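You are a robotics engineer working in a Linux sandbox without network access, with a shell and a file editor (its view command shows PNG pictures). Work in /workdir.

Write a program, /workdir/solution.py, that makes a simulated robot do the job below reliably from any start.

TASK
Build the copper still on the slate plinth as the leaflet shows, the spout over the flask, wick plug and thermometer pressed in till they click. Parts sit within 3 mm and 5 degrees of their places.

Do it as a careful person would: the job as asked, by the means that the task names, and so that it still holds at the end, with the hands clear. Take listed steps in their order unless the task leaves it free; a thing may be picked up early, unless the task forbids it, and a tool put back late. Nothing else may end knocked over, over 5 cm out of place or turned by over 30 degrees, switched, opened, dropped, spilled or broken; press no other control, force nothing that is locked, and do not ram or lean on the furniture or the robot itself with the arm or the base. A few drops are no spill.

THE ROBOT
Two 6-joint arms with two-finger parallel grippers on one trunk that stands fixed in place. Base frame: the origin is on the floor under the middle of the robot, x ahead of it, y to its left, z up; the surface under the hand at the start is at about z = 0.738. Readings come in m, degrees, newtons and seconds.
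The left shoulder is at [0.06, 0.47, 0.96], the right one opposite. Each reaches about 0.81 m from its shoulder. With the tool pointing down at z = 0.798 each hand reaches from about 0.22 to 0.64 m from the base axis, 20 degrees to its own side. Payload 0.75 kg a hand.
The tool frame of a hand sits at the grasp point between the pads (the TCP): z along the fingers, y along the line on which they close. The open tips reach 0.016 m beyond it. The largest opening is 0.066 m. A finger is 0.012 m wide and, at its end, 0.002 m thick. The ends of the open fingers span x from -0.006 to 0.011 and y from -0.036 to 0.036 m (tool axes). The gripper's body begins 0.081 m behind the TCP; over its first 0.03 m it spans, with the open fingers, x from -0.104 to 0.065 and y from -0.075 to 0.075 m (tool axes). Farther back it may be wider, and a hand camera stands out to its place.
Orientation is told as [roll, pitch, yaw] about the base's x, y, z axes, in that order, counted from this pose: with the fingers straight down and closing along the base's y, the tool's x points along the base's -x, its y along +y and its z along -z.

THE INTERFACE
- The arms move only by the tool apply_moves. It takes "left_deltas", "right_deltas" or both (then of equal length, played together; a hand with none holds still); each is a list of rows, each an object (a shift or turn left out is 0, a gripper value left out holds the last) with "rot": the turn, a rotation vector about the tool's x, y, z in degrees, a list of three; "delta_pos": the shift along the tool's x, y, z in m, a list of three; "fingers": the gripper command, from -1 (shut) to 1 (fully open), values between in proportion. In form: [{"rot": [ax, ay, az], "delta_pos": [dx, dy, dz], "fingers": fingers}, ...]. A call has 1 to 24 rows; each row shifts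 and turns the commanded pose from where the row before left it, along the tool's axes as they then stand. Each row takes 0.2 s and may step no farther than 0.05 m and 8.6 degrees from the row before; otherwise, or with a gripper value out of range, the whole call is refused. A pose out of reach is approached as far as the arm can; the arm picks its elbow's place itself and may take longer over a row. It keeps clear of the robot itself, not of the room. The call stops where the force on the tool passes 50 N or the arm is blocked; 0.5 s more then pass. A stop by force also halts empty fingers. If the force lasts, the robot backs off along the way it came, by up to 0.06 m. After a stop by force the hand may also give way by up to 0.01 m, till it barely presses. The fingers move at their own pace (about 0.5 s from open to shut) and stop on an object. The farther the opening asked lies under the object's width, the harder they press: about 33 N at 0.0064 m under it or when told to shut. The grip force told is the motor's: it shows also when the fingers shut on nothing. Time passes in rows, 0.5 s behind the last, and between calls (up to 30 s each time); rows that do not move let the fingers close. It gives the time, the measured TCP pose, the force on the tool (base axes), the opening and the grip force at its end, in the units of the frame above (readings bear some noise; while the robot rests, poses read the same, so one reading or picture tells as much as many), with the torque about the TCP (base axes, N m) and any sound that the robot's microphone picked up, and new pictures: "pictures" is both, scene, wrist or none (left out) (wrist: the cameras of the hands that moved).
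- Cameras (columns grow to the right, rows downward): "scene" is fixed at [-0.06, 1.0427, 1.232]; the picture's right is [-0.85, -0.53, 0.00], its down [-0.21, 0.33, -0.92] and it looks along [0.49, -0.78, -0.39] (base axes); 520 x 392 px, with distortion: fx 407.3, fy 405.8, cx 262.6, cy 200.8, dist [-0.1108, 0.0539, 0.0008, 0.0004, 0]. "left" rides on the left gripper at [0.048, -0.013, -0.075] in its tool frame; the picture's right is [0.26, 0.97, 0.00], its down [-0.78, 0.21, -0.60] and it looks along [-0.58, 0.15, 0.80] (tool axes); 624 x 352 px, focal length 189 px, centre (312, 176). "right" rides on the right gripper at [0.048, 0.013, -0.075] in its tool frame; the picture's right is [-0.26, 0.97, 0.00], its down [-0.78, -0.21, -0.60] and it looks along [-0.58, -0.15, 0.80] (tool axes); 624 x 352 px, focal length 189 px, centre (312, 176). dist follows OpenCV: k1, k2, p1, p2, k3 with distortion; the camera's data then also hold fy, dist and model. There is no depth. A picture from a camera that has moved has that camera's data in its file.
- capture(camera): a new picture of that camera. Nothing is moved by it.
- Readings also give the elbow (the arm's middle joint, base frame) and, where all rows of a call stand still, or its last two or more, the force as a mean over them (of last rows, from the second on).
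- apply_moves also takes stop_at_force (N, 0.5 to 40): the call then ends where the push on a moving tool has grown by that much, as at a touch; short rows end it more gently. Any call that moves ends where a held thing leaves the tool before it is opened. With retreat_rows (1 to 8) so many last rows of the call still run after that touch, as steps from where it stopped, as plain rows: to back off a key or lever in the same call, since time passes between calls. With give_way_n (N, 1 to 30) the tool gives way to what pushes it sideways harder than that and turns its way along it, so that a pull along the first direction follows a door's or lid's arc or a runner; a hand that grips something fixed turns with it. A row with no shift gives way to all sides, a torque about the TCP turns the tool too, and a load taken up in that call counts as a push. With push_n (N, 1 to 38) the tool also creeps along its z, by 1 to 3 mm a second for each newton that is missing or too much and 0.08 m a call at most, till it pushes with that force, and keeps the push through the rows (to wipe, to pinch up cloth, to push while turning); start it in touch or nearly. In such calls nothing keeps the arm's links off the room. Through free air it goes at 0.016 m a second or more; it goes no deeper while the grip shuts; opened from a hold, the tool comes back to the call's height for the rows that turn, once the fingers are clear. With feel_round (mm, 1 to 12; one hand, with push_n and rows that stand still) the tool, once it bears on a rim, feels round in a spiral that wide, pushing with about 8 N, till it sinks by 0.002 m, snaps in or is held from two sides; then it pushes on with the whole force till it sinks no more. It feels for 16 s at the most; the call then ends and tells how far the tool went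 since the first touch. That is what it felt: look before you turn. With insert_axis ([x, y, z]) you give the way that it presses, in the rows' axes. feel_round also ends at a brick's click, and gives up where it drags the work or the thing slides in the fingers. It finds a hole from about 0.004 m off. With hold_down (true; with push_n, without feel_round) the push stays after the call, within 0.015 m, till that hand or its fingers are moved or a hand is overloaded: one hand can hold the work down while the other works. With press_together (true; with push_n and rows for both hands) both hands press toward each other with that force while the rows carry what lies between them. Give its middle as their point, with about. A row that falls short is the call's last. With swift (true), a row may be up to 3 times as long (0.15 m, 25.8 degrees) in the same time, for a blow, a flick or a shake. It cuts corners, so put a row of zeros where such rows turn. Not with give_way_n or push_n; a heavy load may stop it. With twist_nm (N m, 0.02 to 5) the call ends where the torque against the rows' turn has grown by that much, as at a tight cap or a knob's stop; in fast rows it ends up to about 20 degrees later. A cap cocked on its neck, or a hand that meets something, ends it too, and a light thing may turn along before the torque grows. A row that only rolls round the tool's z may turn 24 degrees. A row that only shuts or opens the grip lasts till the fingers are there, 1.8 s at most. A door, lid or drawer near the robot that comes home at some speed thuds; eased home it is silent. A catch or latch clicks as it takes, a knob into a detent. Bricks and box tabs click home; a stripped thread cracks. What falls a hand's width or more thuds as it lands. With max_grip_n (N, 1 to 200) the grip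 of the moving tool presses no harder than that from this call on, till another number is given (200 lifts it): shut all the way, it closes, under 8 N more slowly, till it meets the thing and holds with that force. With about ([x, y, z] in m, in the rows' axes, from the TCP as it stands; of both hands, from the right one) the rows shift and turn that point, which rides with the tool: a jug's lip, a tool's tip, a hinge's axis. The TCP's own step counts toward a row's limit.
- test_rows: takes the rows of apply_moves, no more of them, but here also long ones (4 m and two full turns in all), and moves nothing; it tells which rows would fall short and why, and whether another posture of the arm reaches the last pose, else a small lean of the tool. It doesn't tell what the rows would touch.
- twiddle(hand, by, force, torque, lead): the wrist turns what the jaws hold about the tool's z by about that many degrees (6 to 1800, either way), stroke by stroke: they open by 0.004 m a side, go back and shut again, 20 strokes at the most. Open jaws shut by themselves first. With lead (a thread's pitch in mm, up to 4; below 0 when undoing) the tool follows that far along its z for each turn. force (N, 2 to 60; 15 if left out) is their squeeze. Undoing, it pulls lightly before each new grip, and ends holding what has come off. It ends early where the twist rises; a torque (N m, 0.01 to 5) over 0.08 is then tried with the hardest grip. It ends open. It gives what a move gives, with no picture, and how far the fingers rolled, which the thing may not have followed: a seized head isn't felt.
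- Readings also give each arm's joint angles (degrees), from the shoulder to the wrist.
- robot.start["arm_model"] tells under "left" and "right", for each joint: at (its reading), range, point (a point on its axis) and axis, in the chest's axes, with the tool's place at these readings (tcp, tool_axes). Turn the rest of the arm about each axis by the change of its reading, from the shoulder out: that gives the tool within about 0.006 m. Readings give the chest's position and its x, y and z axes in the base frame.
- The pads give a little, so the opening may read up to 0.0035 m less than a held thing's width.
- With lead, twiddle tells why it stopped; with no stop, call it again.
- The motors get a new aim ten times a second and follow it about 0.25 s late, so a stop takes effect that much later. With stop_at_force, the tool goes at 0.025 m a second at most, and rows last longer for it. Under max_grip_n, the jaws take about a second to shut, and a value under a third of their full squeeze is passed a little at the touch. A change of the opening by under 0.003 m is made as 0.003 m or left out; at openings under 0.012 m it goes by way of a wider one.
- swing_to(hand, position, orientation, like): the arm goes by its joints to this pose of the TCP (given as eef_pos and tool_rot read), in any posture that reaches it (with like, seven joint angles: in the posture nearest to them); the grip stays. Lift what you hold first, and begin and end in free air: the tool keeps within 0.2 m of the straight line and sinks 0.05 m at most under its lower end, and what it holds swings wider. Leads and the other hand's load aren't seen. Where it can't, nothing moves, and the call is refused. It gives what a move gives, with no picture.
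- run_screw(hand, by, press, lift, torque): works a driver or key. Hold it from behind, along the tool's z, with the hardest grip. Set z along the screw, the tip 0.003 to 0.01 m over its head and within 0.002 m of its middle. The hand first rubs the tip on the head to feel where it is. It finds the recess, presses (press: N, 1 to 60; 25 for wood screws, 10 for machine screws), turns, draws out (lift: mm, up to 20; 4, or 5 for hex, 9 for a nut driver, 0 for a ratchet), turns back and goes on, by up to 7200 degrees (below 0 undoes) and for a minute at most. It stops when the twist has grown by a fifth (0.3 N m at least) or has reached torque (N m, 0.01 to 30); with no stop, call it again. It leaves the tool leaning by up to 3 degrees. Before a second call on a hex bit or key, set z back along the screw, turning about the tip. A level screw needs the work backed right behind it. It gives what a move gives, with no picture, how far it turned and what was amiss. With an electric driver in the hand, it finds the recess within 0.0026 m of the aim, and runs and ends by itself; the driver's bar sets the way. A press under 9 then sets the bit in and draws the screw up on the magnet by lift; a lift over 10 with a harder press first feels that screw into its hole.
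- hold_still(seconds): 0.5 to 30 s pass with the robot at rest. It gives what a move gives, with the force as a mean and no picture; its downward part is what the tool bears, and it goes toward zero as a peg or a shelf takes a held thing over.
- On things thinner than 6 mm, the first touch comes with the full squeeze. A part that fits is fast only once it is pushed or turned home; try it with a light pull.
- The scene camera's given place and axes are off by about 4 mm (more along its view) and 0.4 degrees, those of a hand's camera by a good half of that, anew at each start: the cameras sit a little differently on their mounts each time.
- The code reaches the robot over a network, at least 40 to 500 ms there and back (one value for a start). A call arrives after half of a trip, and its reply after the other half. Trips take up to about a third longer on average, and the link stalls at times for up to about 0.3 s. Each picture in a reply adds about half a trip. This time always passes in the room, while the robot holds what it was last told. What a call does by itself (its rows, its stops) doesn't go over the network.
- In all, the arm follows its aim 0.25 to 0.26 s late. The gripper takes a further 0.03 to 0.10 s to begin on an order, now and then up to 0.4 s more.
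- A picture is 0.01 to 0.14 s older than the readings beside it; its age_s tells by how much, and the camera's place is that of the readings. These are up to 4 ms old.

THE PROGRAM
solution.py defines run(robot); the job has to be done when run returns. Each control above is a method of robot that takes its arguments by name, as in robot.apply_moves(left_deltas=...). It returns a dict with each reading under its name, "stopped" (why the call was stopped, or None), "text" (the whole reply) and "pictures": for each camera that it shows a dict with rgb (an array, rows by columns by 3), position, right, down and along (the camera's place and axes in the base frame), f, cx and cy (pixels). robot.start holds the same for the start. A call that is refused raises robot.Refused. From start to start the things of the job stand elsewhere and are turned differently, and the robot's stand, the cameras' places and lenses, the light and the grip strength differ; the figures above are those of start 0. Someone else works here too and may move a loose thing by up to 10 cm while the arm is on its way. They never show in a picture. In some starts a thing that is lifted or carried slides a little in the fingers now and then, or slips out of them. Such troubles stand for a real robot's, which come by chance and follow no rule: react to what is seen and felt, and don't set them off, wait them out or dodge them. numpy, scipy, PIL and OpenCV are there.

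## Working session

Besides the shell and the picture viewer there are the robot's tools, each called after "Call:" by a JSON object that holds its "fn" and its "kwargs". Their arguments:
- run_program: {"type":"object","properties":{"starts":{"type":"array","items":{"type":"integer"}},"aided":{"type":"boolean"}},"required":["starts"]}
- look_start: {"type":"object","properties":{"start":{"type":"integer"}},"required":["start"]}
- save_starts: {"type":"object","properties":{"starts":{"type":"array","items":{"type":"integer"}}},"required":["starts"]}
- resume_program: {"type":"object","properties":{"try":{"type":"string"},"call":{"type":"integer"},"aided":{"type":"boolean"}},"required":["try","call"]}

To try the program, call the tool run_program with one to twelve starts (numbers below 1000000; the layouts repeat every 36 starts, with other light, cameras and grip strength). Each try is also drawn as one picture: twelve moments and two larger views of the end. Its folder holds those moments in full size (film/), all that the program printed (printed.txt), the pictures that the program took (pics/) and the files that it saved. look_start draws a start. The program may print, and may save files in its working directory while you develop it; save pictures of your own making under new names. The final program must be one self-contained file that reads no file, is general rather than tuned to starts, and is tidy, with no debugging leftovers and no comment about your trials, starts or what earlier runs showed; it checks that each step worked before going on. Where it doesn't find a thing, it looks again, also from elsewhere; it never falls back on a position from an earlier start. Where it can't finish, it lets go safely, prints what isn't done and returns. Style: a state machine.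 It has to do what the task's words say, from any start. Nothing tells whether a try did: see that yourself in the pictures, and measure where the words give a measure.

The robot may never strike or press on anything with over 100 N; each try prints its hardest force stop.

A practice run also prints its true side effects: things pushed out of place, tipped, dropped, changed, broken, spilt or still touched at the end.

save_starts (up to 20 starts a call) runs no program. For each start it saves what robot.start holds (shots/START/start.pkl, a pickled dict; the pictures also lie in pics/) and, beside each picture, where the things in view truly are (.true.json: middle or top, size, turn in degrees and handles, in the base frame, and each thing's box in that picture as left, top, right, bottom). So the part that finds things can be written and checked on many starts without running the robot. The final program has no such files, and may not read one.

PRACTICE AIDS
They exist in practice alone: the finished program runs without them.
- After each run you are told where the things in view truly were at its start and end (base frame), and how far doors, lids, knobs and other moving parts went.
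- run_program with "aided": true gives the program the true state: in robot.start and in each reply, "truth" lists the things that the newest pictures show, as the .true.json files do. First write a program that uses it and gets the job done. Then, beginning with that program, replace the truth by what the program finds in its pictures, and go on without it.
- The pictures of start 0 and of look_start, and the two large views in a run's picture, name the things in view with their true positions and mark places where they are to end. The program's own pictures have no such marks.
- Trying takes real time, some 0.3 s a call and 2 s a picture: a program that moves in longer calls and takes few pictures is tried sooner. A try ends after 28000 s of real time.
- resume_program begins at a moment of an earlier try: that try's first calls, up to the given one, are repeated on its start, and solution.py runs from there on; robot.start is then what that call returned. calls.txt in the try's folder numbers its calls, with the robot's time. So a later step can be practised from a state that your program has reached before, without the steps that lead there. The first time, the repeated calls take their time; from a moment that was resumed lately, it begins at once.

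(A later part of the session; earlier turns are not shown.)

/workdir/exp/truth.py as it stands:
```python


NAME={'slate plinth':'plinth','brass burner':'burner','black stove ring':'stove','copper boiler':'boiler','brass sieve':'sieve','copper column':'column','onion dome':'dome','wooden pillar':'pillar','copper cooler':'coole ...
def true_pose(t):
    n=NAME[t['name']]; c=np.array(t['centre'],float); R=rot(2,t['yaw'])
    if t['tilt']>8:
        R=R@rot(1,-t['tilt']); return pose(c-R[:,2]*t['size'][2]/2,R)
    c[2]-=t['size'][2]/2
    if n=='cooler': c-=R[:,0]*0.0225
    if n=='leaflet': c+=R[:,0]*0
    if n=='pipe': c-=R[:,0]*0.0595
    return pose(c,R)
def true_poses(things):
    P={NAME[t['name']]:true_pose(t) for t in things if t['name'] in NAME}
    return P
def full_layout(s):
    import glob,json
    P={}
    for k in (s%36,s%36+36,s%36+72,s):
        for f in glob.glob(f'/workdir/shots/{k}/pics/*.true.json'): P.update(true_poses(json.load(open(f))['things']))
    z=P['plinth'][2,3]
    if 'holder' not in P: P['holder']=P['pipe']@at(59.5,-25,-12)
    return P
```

```bash
cd /workdir && sed -n 330,643p src/j_job.py
```

```text
    def lift(self):
        """Lifts the part and sees how it sits in the fingers."""
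        arm, rise = self.leg.arm, seat_rise if self.misplacement()[0] < 10 else pick_rise
        arm.line(shifted(arm.T, rise(self.step, self.part.T) * UP))
        self.world.look(arm)
        return self.heave if self.part.shape.radius > 0.045 and lever(arm.angles) > 0.53 else self.carry

    def heave(self):
        """Raises a big part on the stretched arm; with the hand tucked in, if the shoulder is too weak for it."""
        arm, start = self.leg.arm, self.leg.arm.angles
        if self.go_to_any(self.space(arm), [start - [0, 3.5, 0, 0, 0, 0]]) and arm.angles[1] > start[1] - 1.7:
            for shoulder, elbow in ((start[1], 22), (start[1] - 35, 62)):
                self.go(arm, np.r_[start[0], shoulder, elbow, start[3], math.copysign(100, start[4]), start[5]])
            self.world.look(arm)
        return self.carry

    def target(self):
        leg = self.leg
        return seat_pose(self.world, self.step) if leg.final else leg.onto.T @ leg.goal

    def goal(self, gap=0.0, aside=(0, 0)):
        """The tool's pose that holds the part so many mm over and beside its target."""
        return shifted(self.target() @ self.spin @ inv(self.part.local), np.r_[aside, gap] * MM)

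    def carry(self):
        """Takes the part over its target."""
        world, step, leg, arm = self.world, self.step, self.leg, self.leg.arm
        rise = (pick_rise if leg.onto is world.table else seat_rise)(step, self.target())
        self.spin, leg.place = plan_carry(world, step, arm, self.target(), rise)
        self.go(arm, arm.reach(self.goal(rise / MM), leg.place))
        world.look(arm)
        return self.set_down if leg.onto is world.table else self.align

    def feet(self):
        """The points of the held part that have to meet its seat, in the tool frame."""
        return apply(self.part.local, PIPE_FEET if self.step.name == "pipe" else np.zeros((1, 3)))

    def foot(self):
        return self.feet().mean(0)

    def offset(self):
        """Where the feet of the held part are, from their goal (mm); the highest one tells the height."""
        offsets = (apply(self.leg.arm.T, self.feet()) - apply(self.goal(), self.feet())) / MM
        return np.r_[offsets.mean(0)[:2], offsets[:, 2].max()]

    def look_with_all(self, touched=False):
        """Looks with each camera that is on the work. What the part is to go on has to be there, but may give way to a touch."""
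        world, onto, feet = self.world, self.leg.onto, apply(self.leg.arm.T, self.feet())
        root = world.things["plinth"] if self.leg.final else onto
        for thing in world.things.values():
            if touched and thing.built and abs(flat(feet - thing.T[:3, 3])).min() < 0.01:
                world.loosen(thing, scatter(0.5, 0.1))
        seen = [world.look(eye, {root: scatter(6, 0, 0, 5)})[1] for eye in self.eyes]
        told = [each.get(thing) for each in seen for thing in [onto] + [root] * touched]
        if False in told and True not in told:
            raise Trouble(f"the {onto.name} is not where it was")

    def post_helper(self):
        """Takes the other hand to where its camera sees the farthest foot over its seat, from a new side."""
        world, arm = self.world, self.leg.arm
        helper, rim = world.other(arm), apply(self.goal(self.step.depth + 3), self.feet()[-1])
        if self.watch(self.space(helper, self.leg.place), rim, 25, [self.eyes[-1].camera.T[:3, 3]]):
            self.eyes = [arm, helper]
            world.look(helper)

    def align(self):
        """Brings the part down close to its seat, with both cameras on it."""
        step, arm = self.step, self.leg.arm
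        self.eyes, self.touches = [arm], []
        self.world.other(arm).grip(WIDEST)
        self.post_helper()
        for gap in [step.depth + step.over + 9] + [step.depth + 9] * (step.over > 10):
            arm.line(self.goal(gap), pace=0.3)
            arm.settle(self.goal(gap), self.foot(), 1.2, 2.5)
            self.look_with_all()
        if len(self.feet()) > 1:
            self.post_helper()
        return self.insert

    def hover(self, gap, level, aside, across, **options):
        """Holds the part at that gap so that the shoulder alone will take it to aside at that level (all mm)."""
        arm = self.leg.arm
        slope = arm.slope(self.foot())
        arm.settle(self.goal(gap, aside + slope * (gap - level)), self.foot(), across, 1.6,
                   0.35 if self.step.name == "pipe" else 0.8, slope, **options)

    def sink_to(self, gap):
        return self.leg.arm.sink(self.foot(), (self.offset()[2] - gap) * MM)

    def insert(self):
        """Lines the part up just over its seat and takes it past the rim."""
        step, arm = self.step, self.leg.arm
        aside = next_try(self.touches)
        arm.line(self.goal(step.depth + 7, aside + 7 * arm.slope(self.foot())), pace=0.2)
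        arm.follow([arm.angles + [0, 0.3, 0, 0, 0, 0]], pace=0.2)
        self.look_with_all()
        self.hover(step.depth + 4, step.depth, aside, 0.45)
        bears = self.sink_to(-5 if step.clicks else step.depth - 3)
        trail = (arm.trail - apply(self.goal(), self.foot())) / MM
        self.touches.append(trail[np.argmax(trail[:, 2] < max(step.depth, trail[-1, 2]) + 0.8), :2])
        if bears and step.clicks:
            return self.press
        return self.lower if self.offset()[2] < step.depth - 3 else self.retry

    def retry(self):
        """The part bore on the rim: lifts it for a try a little to the side."""
        step = self.step
        self.leg.arm.line(self.goal(max(self.offset()[2], step.depth) + 9), pace=0.3)
        if len(self.touches) > 9:
            raise Trouble(f"the {step.name} does not go in")
        self.look_with_all(touched=True)
        if len(self.touches) % 3 == 0:
            self.post_helper()
        return self.insert

    def lower(self):
        """Lowers the part in its seat, using its play to keep the whole build true to the leaflet."""
        world, step, arm = self.world, self.step, self.leg.arm

        def aside():
            off = (drawn_place(world, step) - self.target())[:2, 3] / MM * self.leg.final
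            off -= SETTLING * unit((arm.T[:3, 3] - arm.shoulder)[:2])
            return off * min(1.0, 1.1 / (np.linalg.norm(off) + 1e-9))

        while self.offset()[2] > 7:
            gap = self.offset()[2]
            arm.line(self.goal(max(gap - 9, 3.5), aside()), pace=0.15, learn=False)
            if self.offset()[2] > gap - 1.5 and self.sink_to(gap - 3):
                return self.retry
        self.look_with_all(touched=True)
        if self.offset()[2] > 8.5:
            return self.retry
        arm.settle(self.goal(1.3, aside()), self.foot(), 0.35, 1.0, 0.7, tries=9, learn=False)
        self.sink_to(2.2)
        return self.release if self.offset()[2] < min(0.55 * step.depth, 5) else self.retry

    def snapped(self):
        return self.step.clicks and any(arm.snapped for arm in self.world.arms)

    def bear_down(self, arm, point, anchor):
        """Presses harder and harder at a point (in the tool frame), under the anchor pose; tells the force before each push."""
        for _ in range(20):
            if arm.bearing() > 40 or np.linalg.norm((arm.T - anchor)[:2, 3]) > 0.007:
                break
            yield arm.bearing()
            arm.push(3.5 if arm.bearing() > 13 or not arm.load else 2.5, apply(arm.T, point), anchor)

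    def press(self):
        """Presses the held plug into its hole, no harder than the grip on it bears."""
        world, step, arm = self.world, self.step, self.leg.arm
        for force in self.bear_down(arm, self.foot(), self.goal(step.depth, next_try(self.touches[:-1]))):
            gap = self.offset()[2]
            if self.snapped() or gap < 0 or force > step.bears[int(gap < step.caught)]:
                break
        if self.snapped():
            return self.release
        felt = self.offset()[2]
        world.loosen(self.part, sliding(arm, 1.0, 0.5, 0.2, 1.5))
        self.look_with_all(touched=True)
        if (felt + self.offset()[2]) / 2 < step.caught + 0.4:
            return self.release
        arm.relax()
        return self.retry

    def push_home(self):
        """Presses a plug from above with the finger tips, till it has clicked and sits flat."""
        world, step, part = self.world, self.step, self.part
        self.attempts[step.name] += 1
        self.pushes += 1
        arm, q = plan_push(world, step)
        R = forward(arm.shoulder, q)[:3, :3]
        tip = FINGER_TIP[0] + (FINGER_TIP[1] - FINGER_TIP[0]) * ramp(R[2, 0], 0.12, -0.12)

        def over(gap):
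            return pose(apply(part.T, step.head * MM * UP) + gap * MM * UP - R @ tip, R)

        self.eyes = [arm]
        self.park(world.other(arm))
        self.go(arm, arm.reach(over(25), q))
        self.see_part(arm)
        arm.grip(PUSHING_OPENING)
        arm.line(over(12), pace=0.3)
        arm.settle(over(11), tip, 0.7, 2.0, 1.5)
        arm.line(over(3), pace=0.2)
        arm.settle(over(2.5), tip, 0.8, 1.5, 1.5, learn=False)
        arm.sink(tip, 0.012)
        after = 0
        for force in self.bear_down(arm, tip, over(0)):
            after += self.snapped()
            if after > 3 and force > 22:
                break
        arm.relax()
        arm.line(over(25), pace=0.3)
        arm.grip(open_for(step))
        world.loosen(part, scatter(0.2, 0.2, 2.5))
        return self.check

    def set_down(self):
        """Puts the part on the table, to grip it anew."""
        arm = self.leg.arm
        arm.line(self.goal(7), pace=0.3)
        self.hover(4.5, 0, np.zeros(2), 2.0)
        if not self.sink_to(-8):
            raise Trouble(f"nothing bears the {self.step.name}")
        self.eyes = [arm]
        return self.release

    def release(self):
        """Lets go and draws the fingers up."""
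        world, step, part, arm = self.world, self.step, self.part, self.leg.arm
        arm.relax()
        arm.grip(open_for(step))
        world.leave(arm, self.leg.onto)
        world.loosen(part, scatter(0.6, 1.5, 2.0, 0.5))
        if part.parent is world.table:
            world.lay(part)
        if self.leg.final:
            seat = seat_pose(world, step)
            square = pose(seat[:3, 3], turn_between(part.T[:3, 2], seat[:3, 2]) @ part.T[:3, :3])
            world.tie(part, part.parent, square, seat[:3, 3], scatter(0.2, 0.4, 2.5, 100) if step.clicks else scatter(1.2, 0.1, 0.2, 100))
        arm.line(shifted(arm.T, pick_rise(step, part.T) * UP), pace=0.3)
        return self.check

    def see_spout(self, view):
        """Makes sure which way the cooler's spout points; from elsewhere, if the view doesn't show it."""
        arm, eyes = view.arm, []
        while not find_spout(self.world, view) and len(eyes) < 3:
            eyes.append(view.camera[:3, 3])
            self.watch(self.space(arm), apply(self.part.T, SPOUT.middle), 68, eyes)
            view, _ = self.world.look(arm)

    def check(self):
        """Sees that the part sits as it should."""
        world, step, part = self.world, self.step, self.part
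        looks = [world.look(eye) for eye in self.eyes]
        moved = world.stray(part.body, [view for view, _ in looks])
        if moved:
            world.put(part, moved.T, scatter(2.5, 1.5), part.parent)
            looks = [world.look(eye) for eye in self.eyes]
            if part.parent is world.table:
                world.lay(part)
        if not any(seen.get(part) for _, seen in looks) and not self.snapped():
            raise Trouble(f"the {part.name} has not stayed where it was put")
        if step.name == "cooler" and self.leg.final:
            self.see_spout(looks[0][0])
        aside, height, lean = self.misplacement()
        part_off, seat_off = (np.linalg.norm((T - drawn_place(world, step))[:2, 3]) / MM for T in (part.T, seat_pose(world, step)))
        true_enough = part_off < max(2.2, seat_off + 0.3) or self.attempts[step.name] >= 3
        part.built = self.snapped() if step.clicks else max(aside, height) < 2.8 and lean < 3.5 and true_enough
        pushes = 3 if lean > 3.5 else step.name == "wick"       # the wick can click in askew by too little to be seen
        return self.push_home if self.snapped() and self.pushes < pushes else self.choose

    # The states after a mishap, and the last one.

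    def recover(self):
        """Frees the hands, to look where things are now."""
        world = self.world
        self.troubles, self.fumbles, self.unsure = self.troubles + 1, self.fumbles + 1, True
        for arm in world.arms:
            if arm.holds() and self.fumbles < 4 and not self.is_down():
                return self.put_aside
        for arm in self.eyes:
            with suppress(Trouble):
                self.let_go(arm)
        if self.eyes and self.snapped():
            world.put(self.part, seat_pose(world, self.step), scatter(0.3, 0.5), world.things[self.step.base])
            self.part.built = True
        elif self.eyes:
            self.part.known = self.part.built
        self.leg, self.eyes = None, []
        return self.survey if self.troubles < TROUBLES and self.surveys < 3 else self.finish

    def is_down(self):
        """Whether the held part is in its seat or on the table, where it can be let go."""
        aside, height, _ = self.misplacement()
        return self.snapped() or self.part.body.bottom < self.world.floor + 0.006 or aside < 5 and height < min(self.step.depth - 2, 10)

    def let_go(self, arm):
        """Opens the fingers, with whatever they hold let down on what is under it, and draws them up."""
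        if arm.load:
            self.world.leave(arm, self.world.table)
            with suppress(Trouble):
                arm.relax()
                if arm.opening > 2 * MM and not self.is_down():
                    arm.sink(np.zeros(3), self.part.body.bottom - self.world.floor)
        arm.grip(max(arm.opening, open_for(self.step)))
        if self.space(arm).gaps(arm.angles[None]).min() < 0.02:
            arm.line(shifted(arm.T, pick_rise(self.step, self.part.T) * UP), pace=0.3)

    def put_aside(self):
        """Chooses a free spot for the held part, to begin with it afresh."""
        world, step, leg = self.world, self.step, self.leg
        self.eyes = [leg.arm]
        with suppress(Trouble):
            self.park(world.other(leg.arm))
        for rest, onto in rests(world, STEPS[ORDER[step.name]]):
            if leg.final or np.linalg.norm(rest - self.target()) > 0.02:
                with suppress(Trouble):
                    plan_carry(world, step, leg.arm, rest, pick_rise(step, rest))
                    leg.goal, leg.onto = inv(onto.T) @ rest, onto
                    aside, height, _ = self.misplacement()
                    return self.lift if aside < 10 and height < step.depth + step.over else self.carry
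        raise Trouble(f"there is no free spot for the {step.name}")

    def finish(self):
        """Takes the hands clear."""
        for arm in self.world.arms * 2:
            with suppress(Trouble):
                self.park(arm)
        return None


def run(robot):
    Job(robot).run()
```

```bash
cd /workdir && cat build.py | head -60; python build.py dev && tail -5 solution.py; cat ds.sh; ls runs/046_start151/ck | head -40; df -h /workdir | tail -1
```

```text
import sys,glob
src=''.join(open(f).read() for f in sorted(glob.glob('/workdir/src/[a-z]_*.py')))
if sys.argv[1]!='final':
    src+=open('/workdir/exp/truth.py').read()+open('/workdir/exp/devrun.py').read().replace('#DEVOPTS','\n'.join(sys.argv[2:]))
open('/workdir/solution.py','w').write(src)
        print("Not in place: " + ", ".join(missing) if missing else "The still is built.")
        verdict(job,R,robot)
    except Exception: print(traceback.format_exc())
    finally:
        pickle.dump(R.log,open('log.pkl','wb'))
#!/bin/bash
# short view of dev logs
for r in "$@"; do echo "== $r"; python - $r <<'PY'
import sys,re
o=[]
for l in open(f'/workdir/runs/{sys.argv[1]}/dev.txt'):
    w=l.split()
    if not w: continue
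    if w[0]=='approach': o.append(f"\n{w[1][:4]}@{w[3]}{w[6][0].upper()}{'' if w[7] not in('onto=table','onto=holder') else '>'+w[7][5]}{'s' if w[8]!='risk=0' else ''}c{float(w[9][5:]):.0f}")
    elif w[0] in('survey','inspect','retry','push_home','put_aside'): o.append(w[0][:4]+'@'+w[w.index('call')+1])
    elif w[0] in('TROUBLE','REFUSED','Not','The','Traceback','VERDICT'): o.append('<'+l.strip()[:170 if w[0]=='VERDICT' else 70]+'>')
    elif w[0]=='SOUND': o.append(w[3].strip("']")+w[1])
    elif w[0]=='stray': o.append(re.sub(' +',' ',l.strip()))
    elif w[0]=='find' and w[2]=='no': o+=['no-'+w[1][:4]]*(w[1]!='holder' and 'no-'+w[1][:4] not in o[-6:])
    elif w[0]=='find' and '*' not in w[3] and w[1]!='holder': o.append('?'+w[1][:4])
    elif w[0]=='true':
        v=[[float(x) for x in g.split()] for g in re.findall(r'\[([^\]]*)\]',l)]; h=lambda a:(a[0]**2+a[1]**2)**.5
        o.append(f"t{v[0][0]:.0f} s{h(v[1]):.1f}{'' if abs(v[1][2])<1.1 else f'z{v[1][2]:.0f}'} p{h(v[2]):.1f} e{h(v[3]):.1f}")
print(re.sub(r' t0 s[01]\.\d p[01]\.\d e[01]\.\d','',' '.join(o).replace(' \n',' | ')))
PY
done
ck_0_begin.pkl
ck_101_release.pkl
ck_104_check.pkl
ck_106_approach.pkl
ck_106_choose.pkl
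ck_112_grasp.pkl
ck_121_lift.pkl
ck_123_carry.pkl
ck_126_set_down.pkl
ck_133_release.pkl
ck_136_check.pkl
ck_137_approach.pkl
ck_137_choose.pkl
ck_143_grasp.pkl
ck_151_lift.pkl
ck_153_carry.pkl
ck_156_align.pkl
ck_164_insert.pkl
ck_178_lower.pkl
ck_189_release.pkl
ck_192_check.pkl
ck_194_approach.pkl
ck_194_choose.pkl
ck_199_grasp.pkl
ck_205_lift.pkl
ck_207_carry.pkl
ck_209_align.pkl
ck_221_insert.pkl
ck_229_lower.pkl
ck_240_release.pkl
ck_243_check.pkl
ck_245_approach.pkl
ck_245_choose.pkl
ck_252_grasp.pkl
ck_257_lift.pkl
ck_259_carry.pkl
ck_263_set_down.pkl
ck_270_release.pkl
ck_273_check.pkl
ck_275_approach.pkl
/dev/vda        252G   18G   64G  22% /
```

```bash
cd /workdir && ls runs/046_start151/ck | grep -E "ck_3[3-9]"; ./ds.sh 046_start151; sed -n 350,372p runs/046_start151/calls.txt | cut -c1-170; python build.py dev "DEV['stop']=('boiler','approach')" "DEV['resume']='/workdir/runs/046_start151/ck/ck_354_approach.pkl'"
```

```text
ck_330_push_home.pkl
ck_353_check.pkl
ck_354_approach.pkl
ck_354_choose.pkl
ck_360_grasp.pkl
ck_383_recover.pkl
ck_385_survey.pkl
== 046_start151
surv@8 no-wick insp@52 | burn@60Rc2 | flas@106R>tc3 | flas@137Lc1 | pill@194Lc1 | wick@245R>tc8 stray wick [ 0.4 1.2 -2.5] 0 | wick@275Lc5 snap325 t1 s0.0 p0.8 e0.5 push@330 | stov@354Lc6 <TROUBLE 383 grasp the fingers missed the stove> surv@385 no-stov insp@431 <TROUBLE 440 choose no grip takes the stove to its place> surv@440 <TROUBLE 487 choose no grip takes the stove to its place> surv@487 <TROUBLE 531 choose no grip takes the stove to its place> <Not in place: stove, boiler, sieve, column, dome, cooler, coil, pipe, > <VERDICT stove 154.3 z10.5 t90 y0; boiler 321.4 z-70.5 t0 y-0; sieve 355.8 z-130.0 t0 y-0; column 431.1 z-140.5 t0 y-0; dome 461.5 z-180.5 t0 y-0; cooler 511.2 z-94.2 t0 y>
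350 618.0 s apply_moves
351 619.6 s apply_moves
352 621.4 s apply_moves
353 622.5 s apply_moves
354 623.5 s apply_moves
355 632.0 s apply_moves
356 637.6 s apply_moves
357 638.8 s apply_moves
358 640.0 s apply_moves
359 644.7 s apply_moves
360 645.7 s apply_moves
361 647.4 s apply_moves
362 648.3 s apply_moves
363 649.7 s apply_moves
364 650.8 s apply_moves
365 652.0 s apply_moves
366 653.1 s apply_moves
367 654.3 s apply_moves
368 655.6 s apply_moves
369 656.7 s apply_moves
370 658.1 s apply_moves
371 659.3 s apply_moves
372 660.5 s apply_moves
```

Call:
{"fn": "resume_program", "kwargs": {"try": "046_start151", "call": 354, "aided": true}}

```text
start 151: the program ran to its end; ended at 727 s after 65 calls; force stops 0; side effects: none; picture: runs/048_start151/film.png
truly, at the start (base frame, m): slate plinth middle [0.494, 0.022, 0.759], turned 86.0 degrees; brass burner middle [0.342, 0.085, 0.759], turned -8.0 degrees; black stove ring middle [0.636, 0.022, 0.774], turned -132.0 degrees; copper boiler middle [0.593, 0.241, 0.785], turned 78.0 degrees; brass sieve middle [0.386, 0.278, 0.763], turned -62.0 degrees; copper column middle [0.577, 0.359, 0.77], turned -59.0 degrees; onion dome middle [0.345, 0.376, 0.777], turned -41.0 degrees; wooden pillar middle [0.325, -0.017, 0.786], turned 133.0 degrees; copper cooler middle [0.321, -0.421, 0.787], turned -16.0 degrees; cooling coil middle [0.38, -0.26, 0.792], turned 60.0 degrees; receiving flask middle [0.617, -0.466, 0.776], turned 133.0 degrees; swan neck pipe middle [0.507, -0.338, 0.798], turned -94.0 degrees; wick plug middle [0.637, -0.258, 0.755], turned -176.0 degrees; round thermometer middle [0.598, -0.198, 0.759], turned 49.0 degrees; pipe holder middle [0.482, -0.336, 0.778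], turned -94.0 degrees; knurled spindle middle [0.508, 0.495, 0.796], turned -96.0 degrees
truly, at the end (base frame, m): slate plinth middle [0.494, 0.022, 0.759], turned 86.0 degrees; brass burner middle [0.487, -0.063, 0.779], turned -27.0 degrees; black stove ring middle [0.487, -0.061, 0.794], turned -116.0 degrees; copper boiler middle [0.593, 0.241, 0.785], turned 78.0 degrees; brass sieve middle [0.386, 0.278, 0.763], turned -62.0 degrees; copper column middle [0.577, 0.359, 0.77], turned -59.0 degrees; onion dome middle [0.345, 0.376, 0.777], turned -41.0 degrees; wooden pillar middle [0.497, 0.057, 0.806], turned 151.0 degrees; copper cooler middle [0.321, -0.421, 0.787], turned -16.0 degrees; cooling coil middle [0.38, -0.26, 0.792], turned 60.0 degrees; receiving flask middle [0.503, 0.13, 0.796], turned -148.0 degrees; swan neck pipe middle [0.507, -0.338, 0.798], turned -94.0 degrees; wick plug middle [0.487, -0.063, 0.798], turned 146.0 degrees; round thermometer middle [0.598, -0.198, 0.759], turned 49.0 degrees; pipe holder middle [0.482, -0.336, 0.778], turned -94.0 degrees
truly, parts that move: light switch rocker turns from -7 (shut) to 7 (open) degrees: 7 at the start, 7 to 7 on the way, 7 at the end
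Not in place: boiler, sieve, column, dome, cooler, coil, pipe, thermometer
VERDICT boiler 321.4 z-70.5 t0 y-0; sieve 355.8 z-130.0 t0 y-0; column 431.1 z-140.5 t0 y-0; dome 461.5 z-180.5 t0 y-0; cooler 511.2 z-94.2 t0 y-102; coil 337.6 z-105.2 t0 y-0; pipe 217.1 z-178.5 t0 y-180; thermometer 174.3 z-259.5 t0 y-0;
```

```bash
cd /workdir && cut -c1-200 runs/048_start151/dev.txt | head -50; python build.py dev
```

```text
approach stove call 354 t=0 real=0 left onto=plinth risk=0 cost=6.4 q=[-38.  66.  42.   0.  26.  -0.]
   travel r 1 -> [  1. -46. 125.  -1.  70.   1.] off [ 0.6 -1.2 -0.3 -0.7  0.3  0.8]
   travel l 1 -> [-38.  62.  42.   0.  30.   0.] off [-0.1  0.2 -0.1 -0.1 -0.   0.2]
   look 360 l 0.2s stov(0.43,369,4) stov(0.42,361,1) | err vs plin [ 2.  -0.3  0.6] tilt 0.2/[0]
poise stove call 360 t=643 real=11
   look 362 l 0.2s stov(0.4,369,4) stov(0.4,378,3) | err vs plin [ 1.9 -0.3  0.6] tilt 0.2/[0]
   settle 4x [0.1 0.3 0.9] [ 0.2 -0.4  0.1]
   look 367 l 0.2s stov(0.41,373,3) stov(0.4,367,2) | err vs plin [ 1.9 -0.3  0.7] tilt 0.2/[0]
grasp stove call 367 t=652 real=17
   settle 6x [ 0.1 -0.2  0.1] [ 0.3  0.3 -0.1]
lift stove call 375 t=662 real=22
   look 377 l 0.2s stov(0.51,286,1) stov(0.51,287,0) | err vs plin [0.6 0.9 0.4] tilt 1.9/[1]
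carry stove call 377 t=666 real=27
   travel l 2 -> [-59.  50.  54.  40.  43. -60.] off [-0.2 -0.1 -0.3 -0.6  0.   0.2]
   look 380 l 0.3s stov(0.38,280,1) stov(0.37,280,0) plin(0.62,88,1) | err vs plin [ 0.5 -2.   0.7] tilt 0.5/[1]
align stove call 380 t=673 real=34
   travel r 1 -> [ 21.  57.  44.  41.  89. -76.] off [-0.1 -0.1  0.3  0.  -0.4 -0.5]
   look 383 r 0.2s plin(0.52,556,1) stov(0.65,84,3) stov(0.62,76,1) | err vs plin [ 0.8 -1.8  0.8] tilt 0.6/[1]
   settle 2x [1.2 0.2 0.9] [-0.  -0.1  0.2]
   look 387 l 0.3s stov(0.41,263,1) stov(0.41,263,0) plin(0.57,133,1) plin(0.56,135,1) | err vs plin [ 0.5 -1.1  0.5] tilt 0.1/[0]
   look 388 r 0.2s plin(0.54,514,0) plin(0.54,515,0) stov(0.5,105,2) stov(0.56,107,2) | err vs plin [ 0.3 -1.   0.7] tilt 0.0/[0]
   settle 1x [ 1.2  0.5 -0.1] [-0.1  0.1 -0.3]
   look 391 l 0.3s stov(0.37,283,0) stov(0.36,282,0) plin(0.61,227,3) plin(0.61,229,2) | err vs plin [ 0.3 -0.7  0.5] tilt 0.2/[0]
   look 392 r 0.2s plin(0.53,482,0) plin(0.53,481,0) stov(0.38,149,3) stov(0.4,148,3) | err vs plin [ 0.4 -0.5  0.4] tilt 0.2/[0]
insert stove call 392 t=693 real=54
   look 395 l 0.3s stov(0.33,281,0) stov(0.32,282,0) plin(0.59,231,3) plin(0.59,231,1) | err vs plin [ 0.9 -0.9  0.9] tilt 0.2/[0]
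   look 396 r 0.2s plin(0.55,464,0) plin(0.55,460,0) stov(0.5,142,4) stov(0.52,143,2) | err vs plin [ 0.9 -0.8  0.9] tilt 0.1/[0]
   settle 4x [-0.3  0.5 -0.4] [-0.2  0.1  0.6]
   sink 402 False 0.8,-1.4,11.4(F-1.3) 0.1,-0.4,8.4(o0.06 F-0.6) -0.3,0.1,3.4(o-0.17 F-0.2)
lower stove call 402 t=706 real=67
   look 403 l 0.2s stov(0.31,287,1) stov(0.31,296,0) plin(0.66,214,2) plin(0.66,212,1) | err vs plin [ 0.6 -0.8  0.7] tilt 0.7/[1]
   look 404 r 0.2s plin(0.57,400,0) plin(0.57,399,0) stov(0.47,152,3) stov(0.48,149,1) | err vs plin [ 0.5 -0.8  0.7] tilt 0.7/[1]
   settle 7x [-0.1 -0.1 -0.4] [-0.5 -0.6 -0.4]
   sink 411 False -0.2,0.5,1.7(F-2.3)
release stove call 411 t=717 real=79
check stove call 414 t=722 real=82
   look 415 l 0.2s stov(0.33,343,1) plin(0.59,145,0) | err vs plin [ 0.6 -1.5  0.4] tilt 0.1/[0]
   look 416 r 0.1s plin(0.56,414,0) stov(0.37,227,3) | err vs plin [ 0.8 -1.3  0.4] tilt 0.0/[0]
   true seat stov [0] [ 1.7  1.2 -0.5] pl [ 1.7  1.2 -0.5] est [0.5 0.  0. ]
choose stove call 416 t=724 real=85
approach boiler call 416 t=724 real=87 left onto=stove risk=0 cost=3.0 q=[-33.  42.  80.  43.  44. -83.]
Not in place: boiler, sieve, column, dome, cooler, coil, pipe, thermometer
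VERDICT boiler 321.4 z-70.5 t0 y-0; sieve 355.8 z-130.0 t0 y-0; column 431.1 z-140.5 t0 y-0; dome 461.5 z-180.5 t0 y-0; cooler 511.2 z-94.2 t0 y-102; coil 337.6 z-105.2 t0 y-0; pipe 217.1 z-178.5 t0 y
```

Call:
{"fn": "run_program", "kwargs": {"starts": [209,210,211,212,213], "aided": true}}

```text
start 209: the program ran to its end; ended at 1776 s after 1219 calls; force stops 0; side effects: none; picture: runs/049_start209/film.png
truly, at the start (base frame, m): slate plinth middle [0.61, -0.178, 0.758], turned -29.0 degrees; brass burner middle [0.447, 0.275, 0.758], turned -126.0 degrees; black stove ring middle [0.357, 0.208, 0.773], turned 180.0 degrees; copper boiler middle [0.532, 0.056, 0.784], turned 58.0 degrees; brass sieve middle [0.341, -0.116, 0.762], turned 161.0 degrees; copper column middle [0.379, 0.071, 0.769], turned -12.0 degrees; onion dome middle [0.341, 0.305, 0.776], turned 88.0 degrees; wooden pillar middle [0.422, -0.351, 0.785], turned -120.0 degrees; copper cooler middle [0.371, -0.454, 0.786], turned -170.0 degrees; cooling coil middle [0.639, -0.388, 0.791], turned -117.0 degrees; receiving flask middle [0.384, -0.226, 0.775], turned -148.0 degrees; swan neck pipe middle [0.552, -0.433, 0.797], turned -94.0 degrees; wick plug middle [0.319, -0.293, 0.754], turned -146.0 degrees; round thermometer middle [0.408, -0.133, 0.758], turned 149.0 degrees; pipe holder middle [0.527, -0.432, 0.777], turned -94.0 degrees; knurled spindle middle [0.483, 0.408, 0.795], turned -94.0 degrees
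truly, at the end (base frame, m): slate plinth middle [0.61, -0.178, 0.758], turned -29.0 degrees; brass burner middle [0.536, -0.136, 0.778], turned 169.0 degrees; black stove ring middle [0.535, -0.137, 0.793], turned 136.0 degrees; copper boiler middle [0.535, -0.136, 0.854], turned 47.0 degrees; copper column middle [0.535, -0.135, 0.909], turned -38.0 degrees; onion dome middle [0.535, -0.135, 0.956], turned 43.0 degrees; wooden pillar middle [0.64, -0.195, 0.805], turned -170.0 degrees; copper cooler middle [0.66, -0.206, 0.88], turned -29.0 degrees; cooling coil middle [0.64, -0.194, 0.897], turned -101.0 degrees; receiving flask middle [0.704, -0.231, 0.795], turned 100.0 degrees; swan neck pipe middle [0.587, -0.164, 0.975], turned -30.0 degrees; round thermometer middle [0.535, -0.135, 1.017], turned -160.0 degrees; black thumb nut middle [0.405, 0.499, 0.761], turned -94.0 degrees; black hand wheel middle [0.399, 0.422, 0.76], turned -94.0 degrees; knurled spindle middle [0.483, 0.408, 0.795], turned -94.0 degrees; black thumb nut middle [0.41, 0.564, 0.761], turned -94.0 degrees
The still is built.
VERDICT pipe 2.5 z-0.5 t0 y-1;

start 210: the program ran to its end; ended at 716 s after 379 calls; force stops 0; side effects: none; picture: runs/049_start210/film.png
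truly, at the start (base frame, m): slate plinth middle [0.489, -0.05, 0.75], turned -95.0 degrees; brass burner middle [0.59, 0.327, 0.751], turned 154.0 degrees; black stove ring middle [0.481, 0.172, 0.766], turned 177.0 degrees; copper boiler middle [0.593, 0.179, 0.777], turned -30.0 degrees; brass sieve middle [0.365, -0.062, 0.754], turned 3.0 degrees; copper column middle [0.489, 0.26, 0.762], turned 51.0 degrees; onion dome middle [0.382, 0.352, 0.769], turned -137.0 degrees; wooden pillar middle [0.354, -0.311, 0.778], turned 152.0 degrees; copper cooler middle [0.38, -0.458, 0.778], turned -10.0 degrees; cooling coil middle [0.382, 0.024, 0.784], turned -6.0 degrees; receiving flask middle [0.752, -0.253, 0.768], turned -158.0 degrees; swan neck pipe middle [0.539, -0.342, 0.79], turned -93.0 degrees; wick plug middle [0.608, -0.091, 0.746], turned 17.0 degrees; round thermometer middle [0.679, -0.361, 0.75], turned 79.0 degrees; knurled spindle middle [0.502, 0.47, 0.787], turned -93.0 degrees; pipe holder middle [0.514, -0.342, 0.77], turned -93.0 degrees
truly, at the end (base frame, m): slate plinth middle [0.489, -0.05, 0.75], turned -95.0 degrees; brass burner middle [0.496, 0.034, 0.771], turned 124.0 degrees; black stove ring middle [0.481, 0.172, 0.766], turned 177.0 degrees; copper boiler middle [0.593, 0.179, 0.777], turned -30.0 degrees; brass sieve middle [0.365, -0.062, 0.754], turned 3.0 degrees; copper column middle [0.489, 0.26, 0.762], turned 51.0 degrees; onion dome middle [0.382, 0.352, 0.769], turned -137.0 degrees; wooden pillar middle [0.486, -0.085, 0.798], turned 166.0 degrees; copper cooler middle [0.38, -0.458, 0.778], turned -10.0 degrees; cooling coil middle [0.382, 0.024, 0.784], turned -6.0 degrees; receiving flask middle [0.48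, -0.158, 0.788], turned 179.0 degrees; swan neck pipe middle [0.539, -0.342, 0.79], turned -93.0 degrees; wick plug middle [0.67, -0.009, 0.747], turned 27.0 degrees; round thermometer middle [0.679, -0.361, 0.75], turned 79.0 degrees; black hand wheel middle [0.418, 0.481, 0.753], turned -93.0 degrees; knurled spindle middle [0.502, 0.47, 0.787], turned -93.0 degrees
Not in place: wick, stove, boiler, sieve, column, dome, cooler, coil, pipe, thermometer
VERDICT wick 189.0 z-29.5 t90 y0; stove 138.2 z-19.5 t0 y-0; boiler 173.7 z-69.5 t0 y0; sieve 163.1 z-130.0 t0 y0; column 225.4 z-139.5 t0 y0; dome 337.3 z-179.5 t0 y-0; cooler 390.8 z-94.2 t0 y85; coil 150.5 z-104.2 t0 y0; pipe 320.5 z-177.5 t0 y2; thermometer 435.8 z-259.5 t0 y0;

start 211: the program ran to its end; ended at 1721 s after 1097 calls; force stops 0; side effects: none; picture: runs/049_start211/film.png
truly, at the start (base frame, m): slate plinth middle [0.461, 0.095, 0.756], turned -86.0 degrees; brass burner middle [0.341, 0.215, 0.756], turned -62.0 degrees; black stove ring middle [0.444, 0.314, 0.771], turned -13.0 degrees; copper boiler middle [0.661, 0.145, 0.782], turned -44.0 degrees; brass sieve middle [0.279, 0.123, 0.76], turned 98.0 degrees; copper column middle [0.444, 0.531, 0.767], turned 52.0 degrees; onion dome middle [0.413, 0.403, 0.774], turned -91.0 degrees; wooden pillar middle [0.484, -0.174, 0.783], turned 131.0 degrees; copper cooler middle [0.309, -0.292, 0.784], turned -169.0 degrees; cooling coil middle [0.343, -0.042, 0.789], turned -113.0 degrees; receiving flask middle [0.53, -0.29, 0.773], turned -108.0 degrees; swan neck pipe middle [0.683, -0.149, 0.795], turned -105.0 degrees; wick plug middle [0.254, -0.089, 0.752], turned 119.0 degrees; round thermometer middle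 [0.561, 0.093, 0.756], turned 121.0 degrees; knurled spindle middle [0.389, 0.64, 0.793], turned -87.0 degrees; black hand wheel middle [0.304, 0.643, 0.758], turned -87.0 degrees
truly, at the end (base frame, m): slate plinth middle [0.461, 0.095, 0.756], turned -86.0 degrees; brass burner middle [0.456, 0.179, 0.776], turned -79.0 degrees; black stove ring middle [0.456, 0.18, 0.791], turned -26.0 degrees; copper boiler middle [0.455, 0.18, 0.852], turned 100.0 degrees; copper column middle [0.456, 0.18, 0.907], turned 6.0 degrees; onion dome middle [0.456, 0.179, 0.954], turned -117.0 degrees; wooden pillar middle [0.463, 0.06, 0.803], turned -165.0 degrees; copper cooler middle [0.465, 0.038, 0.878], turned -84.0 degrees; cooling coil middle [0.462, 0.06, 0.894], turned -93.0 degrees; receiving flask middle [0.469, -0.012, 0.793], turned -81.0 degrees; swan neck pipe middle [0.46, 0.12, 0.973], turned -87.0 degrees; round thermometer middle [0.457, 0.179, 1.016], turned 122.0 degrees; knurled spindle middle [0.389, 0.64, 0.793], turned -87.0 degrees; black hand wheel middle [0.304, 0.643, 0.758], turned -87.0 degrees; black thumb nut middle [0.3, 0.721, 0.759], turned -87.0 degrees; brass spacer middle [0.385, 0.715, 0.773], turned -87.0 degrees
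The still is built.
VERDICT cooler 0.8 z-0.2 t0 y2;

start 212: the program ran to its end; ended at 1653 s after 987 calls; force stops 0; side effects: none; picture: runs/049_start212/film.png
truly, at the start (base frame, m): slate plinth middle [0.545, -0.021, 0.749], turned -169.0 degrees; brass burner middle [0.462, 0.176, 0.75], turned 57.0 degrees; black stove ring middle [0.243, 0.208, 0.765], turned -174.0 degrees; copper boiler middle [0.47, 0.288, 0.776], turned 99.0 degrees; brass sieve middle [0.272, 0.082, 0.753], turned -100.0 degrees; copper column middle [0.367, 0.135, 0.761], turned 180.0 degrees; onion dome middle [0.343, 0.343, 0.768], turned 21.0 degrees; wooden pillar middle [0.274, -0.221, 0.777], turned -146.0 degrees; copper cooler middle [0.333, -0.428, 0.777], turned -108.0 degrees; cooling coil middle [0.595, -0.191, 0.783], turned 131.0 degrees; receiving flask middle [0.325, -0.001, 0.767], turned 166.0 degrees; swan neck pipe middle [0.482, -0.344, 0.789], turned -90.0 degrees; wick plug middle [0.587, -0.324, 0.745], turned -134.0 degrees; round thermometer middle [0.575, -0.395, 0.749], turned 82.0 degrees; knurled spindle middle [0.353, 0.456, 0.786], turned -89.0 degrees; pipe holder middle [0.457, -0.345, 0.769], turned -90.0 degrees
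truly, at the end (base frame, m): slate plinth middle [0.506, -0.045, 0.749], turned 174.0 degrees; brass burner middle [0.59, -0.055, 0.77], turned 3.0 degrees; black stove ring middle [0.591, -0.054, 0.785], turned 103.0 degrees; copper boiler middle [0.591, -0.054, 0.846], turned 153.0 degrees; copper column middle [0.592, -0.054, 0.901], turned 155.0 degrees; onion dome middle [0.591, -0.054, 0.948], turned -105.0 degrees; wooden pillar middle [0.471, -0.041, 0.797], turned -152.0 degrees; copper cooler middle [0.449, -0.039, 0.871], turned 175.0 degrees; cooling coil middle [0.472, -0.04, 0.888], turned 149.0 degrees; receiving flask middle [0.398, -0.033, 0.787], turned 157.0 degrees; swan neck pipe middle [0.532, -0.048, 0.966], turned 173.0 degrees; round thermometer middle [0.591, -0.055, 1.008], turned 59.0 degrees; knurled spindle middle [0.353, 0.456, 0.786], turned -89.0 degrees; brass spacer middle [0.352, 0.531, 0.766], turned -89.0 degrees; black hand wheel middle [0.268, 0.461, 0.752], turned -89.0 degrees; brass spacer middle [0.35, 0.601, 0.766], turned -89.0 degrees
The still is built.
VERDICT

start 213: the program ran to its end; ended at 787 s after 549 calls; force stops 1, the hardest at 50 N; side effects: none; picture: runs/049_start213/film.png
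truly, at the start (base frame, m): slate plinth middle [0.519, -0.099, 0.75], turned -85.0 degrees; brass burner middle [0.408, 0.125, 0.75], turned 70.0 degrees; black stove ring middle [0.379, -0.161, 0.765], turned -96.0 degrees; copper boiler middle [0.502, 0.29, 0.776], turned -104.0 degrees; brass sieve middle [0.327, -0.04, 0.754], turned -70.0 degrees; copper column middle [0.539, 0.164, 0.761], turned -19.0 degrees; onion dome middle [0.353, 0.249, 0.768], turned 105.0 degrees; wooden pillar middle [0.387, -0.539, 0.777], turned 52.0 degrees; copper cooler middle [0.348, -0.269, 0.778], turned 75.0 degrees; cooling coil middle [0.663, -0.35, 0.783], turned 144.0 degrees; receiving flask middle [0.339, -0.46, 0.767], turned 94.0 degrees; swan neck pipe middle [0.547, -0.394, 0.789], turned -106.0 degrees; wick plug middle [0.626, -0.208, 0.746], turned -107.0 degrees; round thermometer middle [0.296, -0.384, 0.75], turned 179.0 degrees; knurled spindle middle [0.492, 0.419, 0.787], turned -93.0 degrees; black hand wheel middle [0.407, 0.431, 0.752], turned -93.0 degrees
truly, at the end (base frame, m): slate plinth middle [0.52, -0.099, 0.75], turned -85.0 degrees; brass burner middle [0.512, -0.013, 0.77], turned 0.0 degrees; black stove ring middle [0.379, -0.161, 0.765], turned -96.0 degrees; copper boiler middle [0.502, 0.29, 0.776], turned -104.0 degrees; brass sieve middle [0.327, -0.04, 0.754], turned -70.0 degrees; copper column middle [0.539, 0.164, 0.761], turned -19.0 degrees; onion dome middle [0.353, 0.249, 0.768], turned 105.0 degrees; wooden pillar middle [0.523, -0.134, 0.797], turned 100.0 degrees; copper cooler middle [0.348, -0.269, 0.778], turned 75.0 degrees; cooling coil middle [0.663, -0.35, 0.783], turned 144.0 degrees; receiving flask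 middle [0.529, -0.206, 0.787], turned 122.0 degrees; swan neck pipe middle [0.547, -0.394, 0.789], turned -106.0 degrees; wick plug middle [0.387, -0.069, 0.746], turned 122.0 degrees; round thermometer middle [0.296, -0.384, 0.75], turned 179.0 degrees; black hand wheel middle [0.407, 0.431, 0.752], turned -93.0 degrees; black thumb nut middle [0.412, 0.509, 0.753], turned -93.0 degrees
Not in place: wick, stove, boiler, sieve, column, dome, cooler, coil, pipe, thermometer
VERDICT wick 138.8 z-22.3 t129 y-0; stove 198.4 z-20.5 t0 y-0; boiler 304.5 z-70.5 t0 y-0; sieve 187.4 z-130.0 t0 y0; column 180.3 z-140.5 t0 y0; dome 307.9 z-180.5 t0 y-0; cooler 239.4 z-94.2 t0 y160; coil 257.5 z-105.2 t0 y-0; pipe 326.5 z-178.5 t0 y-21; thermometer 428.5 z-259.5 t0 y-0;
```

```bash
cd /workdir && ./ds.sh 049_start209 049_start210 049_start211 049_start212 049_start213
```

```text
== 049_start209
surv@8 no-wick insp@52 | burn@58L>tc3 | burn@85Rc1 | flas@128Rc3 <TROUBLE 134 approach the flask is not where it was> surv@135 no-flas insp@180 insp@187 | flas@195Rc3 | pill@242Rc2 | wick@296Rc5 snap350 t1 s0.0 p0.9 e0.4 push@355 stray wick [2.3 2.3 1.1] 7 push@382 t0 s0.0 p1.5 e3.9 push@404 t0 s0.0 p0.9 e3.7 | stov@424L>tc6 | stov@455Rc2 | boil@505Rc3 | boil@522Rc3 <TROUBLE 538 heave the right arm fell short (stopped in row 6 (right ha> surv@542 | boil@589Rc3 <TROUBLE 594 poise the boiler is not where it was> surv@596 | boil@643Rc3 | siev@713Rc1 | colu@771Rc2 | dome@832L>tc4 | dome@863Rc2 retr@910 | cool@938Rc4 retr@980 t0 s1.3 p1.7 e2.1 | coil@1015Rc2 | pipe@1085Rc3 t0 s0.9 p2.5 e0.8 | ther@1137Rc2 t1 s0.5z6 p2.8 e1.2 push@1185 snap1208 <The still is built.> <VERDICT pipe 2.5 z-0.5 t0 y-1;>
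== 049_start210
surv@8 no-flas no-wick insp@52 insp@58 | burn@67Lc2 | flas@120Rc4 | pill@173Rc1 surv@230 no-wick insp@277 <TROUBLE 285 choose no grip takes the wick to its place> surv@285 <TROUBLE 332 choose no grip takes the wick to its place> surv@332 <TROUBLE 376 choose no grip takes the wick to its place> <Not in place: wick, stove, boiler, sieve, column, dome, cooler, coil, > <VERDICT wick 189.0 z-29.5 t90 y0; stove 138.2 z-19.5 t0 y-0; boiler 173.7 z-69.5 t0 y0; sieve 163.1 z-130.0 t0 y0; column 225.4 z-139.5 t0 y0; dome 337.3 z-179.5 t0 y-0; >
== 049_start211
surv@8 no-wick insp@52 | burn@60Lc1 <TROUBLE 76 carry the left arm fell short (stopped in row 4 (left hand)> surv@80 stray burner [-2.6 0.8 -5.2] 11 | burn@124Lc1 | flas@176Rc1 | pill@229Rc2 retr@274 | wick@300R>tc6 | wick@330Lc1 snap386 t1 s1.0 p1.3 e0.4 push@391 | stov@414Lc2 | boil@463Lc3 <TROUBLE 485 heave the left arm fell short (stopped in row 13 (left han> put_@485 <TROUBLE 487 carry the left arm fell short (stopped in row 13 (left han> put_@487 <TROUBLE 489 carry the left arm fell short (stopped in row 13 (left han> put_@489 <TROUBLE 491 carry the left arm fell short (stopped in row 13 (left han> surv@507 | boil@553Lc1 | siev@609Lc1 | colu@659Lc1 | ther@715L>tc4 stray thermometer [-0. -0.6 -2. ] 2 | dome@746Lc1 | cool@801Rc4 stray cooler [-3.3 3.6 -0.2] 1 t0 s0.8 p0.2 e3.9 | cool@865Lc3 | coil@919Lc1 | pipe@971Rc10 | ther@1038Lc1 snap1085 t0 s0.4 p2.1 e1.1 <The still is built.> <VERDICT cooler 0.8 z-0.2 t0 y2;>
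== 049_start212
surv@8 no-cool stray pipe [-4. -1.4 6.5] 3 no-wick insp@52 | plin@59L>tc5 | plin@90L>tc3 | plin@117L>tc14 | burn@149L>tc5 | burn@182Rc4 | flas@235Rc1 | pill@286Rc1 | wick@342R>tc8 stray wick [ 0.9 -1. -2.7] 1 | wick@373Rc5 snap415 push@420 | stov@444L>tc7 | stov@470Rc4 | boil@532Lc5 | siev@583Rc3 | colu@633Rc2 | dome@692Lc5 | cool@738Rc4 | coil@790Rc1 | pipe@851Rc5 | ther@912Rc3 t2 s0.2z6 p0.5 e1.6 push@958 snap975 <The still is built.> <VERDICT>
== 049_start213
surv@8 no-pill no-wick insp@52 | burn@60Lc3 | flas@108Rc1 | pill@164Rc1 | wick@213R>tc9 | wick@244Lc5 stray wick [ 2.4 -0. 1.4] 11 t10 s4.1z4 p4.8 e1.2 push@296 t12 s4.6z4 p4.2 e0.4 push@324 t15 s5.9z5 p5.6 e0.1 push@348 t15 s5.9z5 p5.6 e0.3 push@371 t15 s5.9z5 p5.9 e0.3 push@397 t15 s5.9z5 p5.9 e0.3 push@420 t15 s5.9z5 p5.6 e0.4 push@445 <TROUBLE 468 push_home the right arm fell short (stopped in row 1 (righ> surv@471 stray wick [-0.6 -0.8 5.7] 14 push@517 stray wick [ -2.4 -14.1 0.1] 10 t129 s138.7z-22 p138.9 e0.6 <Not in place: wick, stove, boiler, sieve, column, dome, cooler, coil, > <VERDICT wick 138.8 z-22.3 t129 y-0; stove 198.4 z-20.5 t0 y-0; boiler 304.5 z-70.5 t0 y-0; sieve 187.4 z-130.0 t0 y0; column 180.3 z-140.5 t0 y0; dome 307.9 z-180.5 t0 y->
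```

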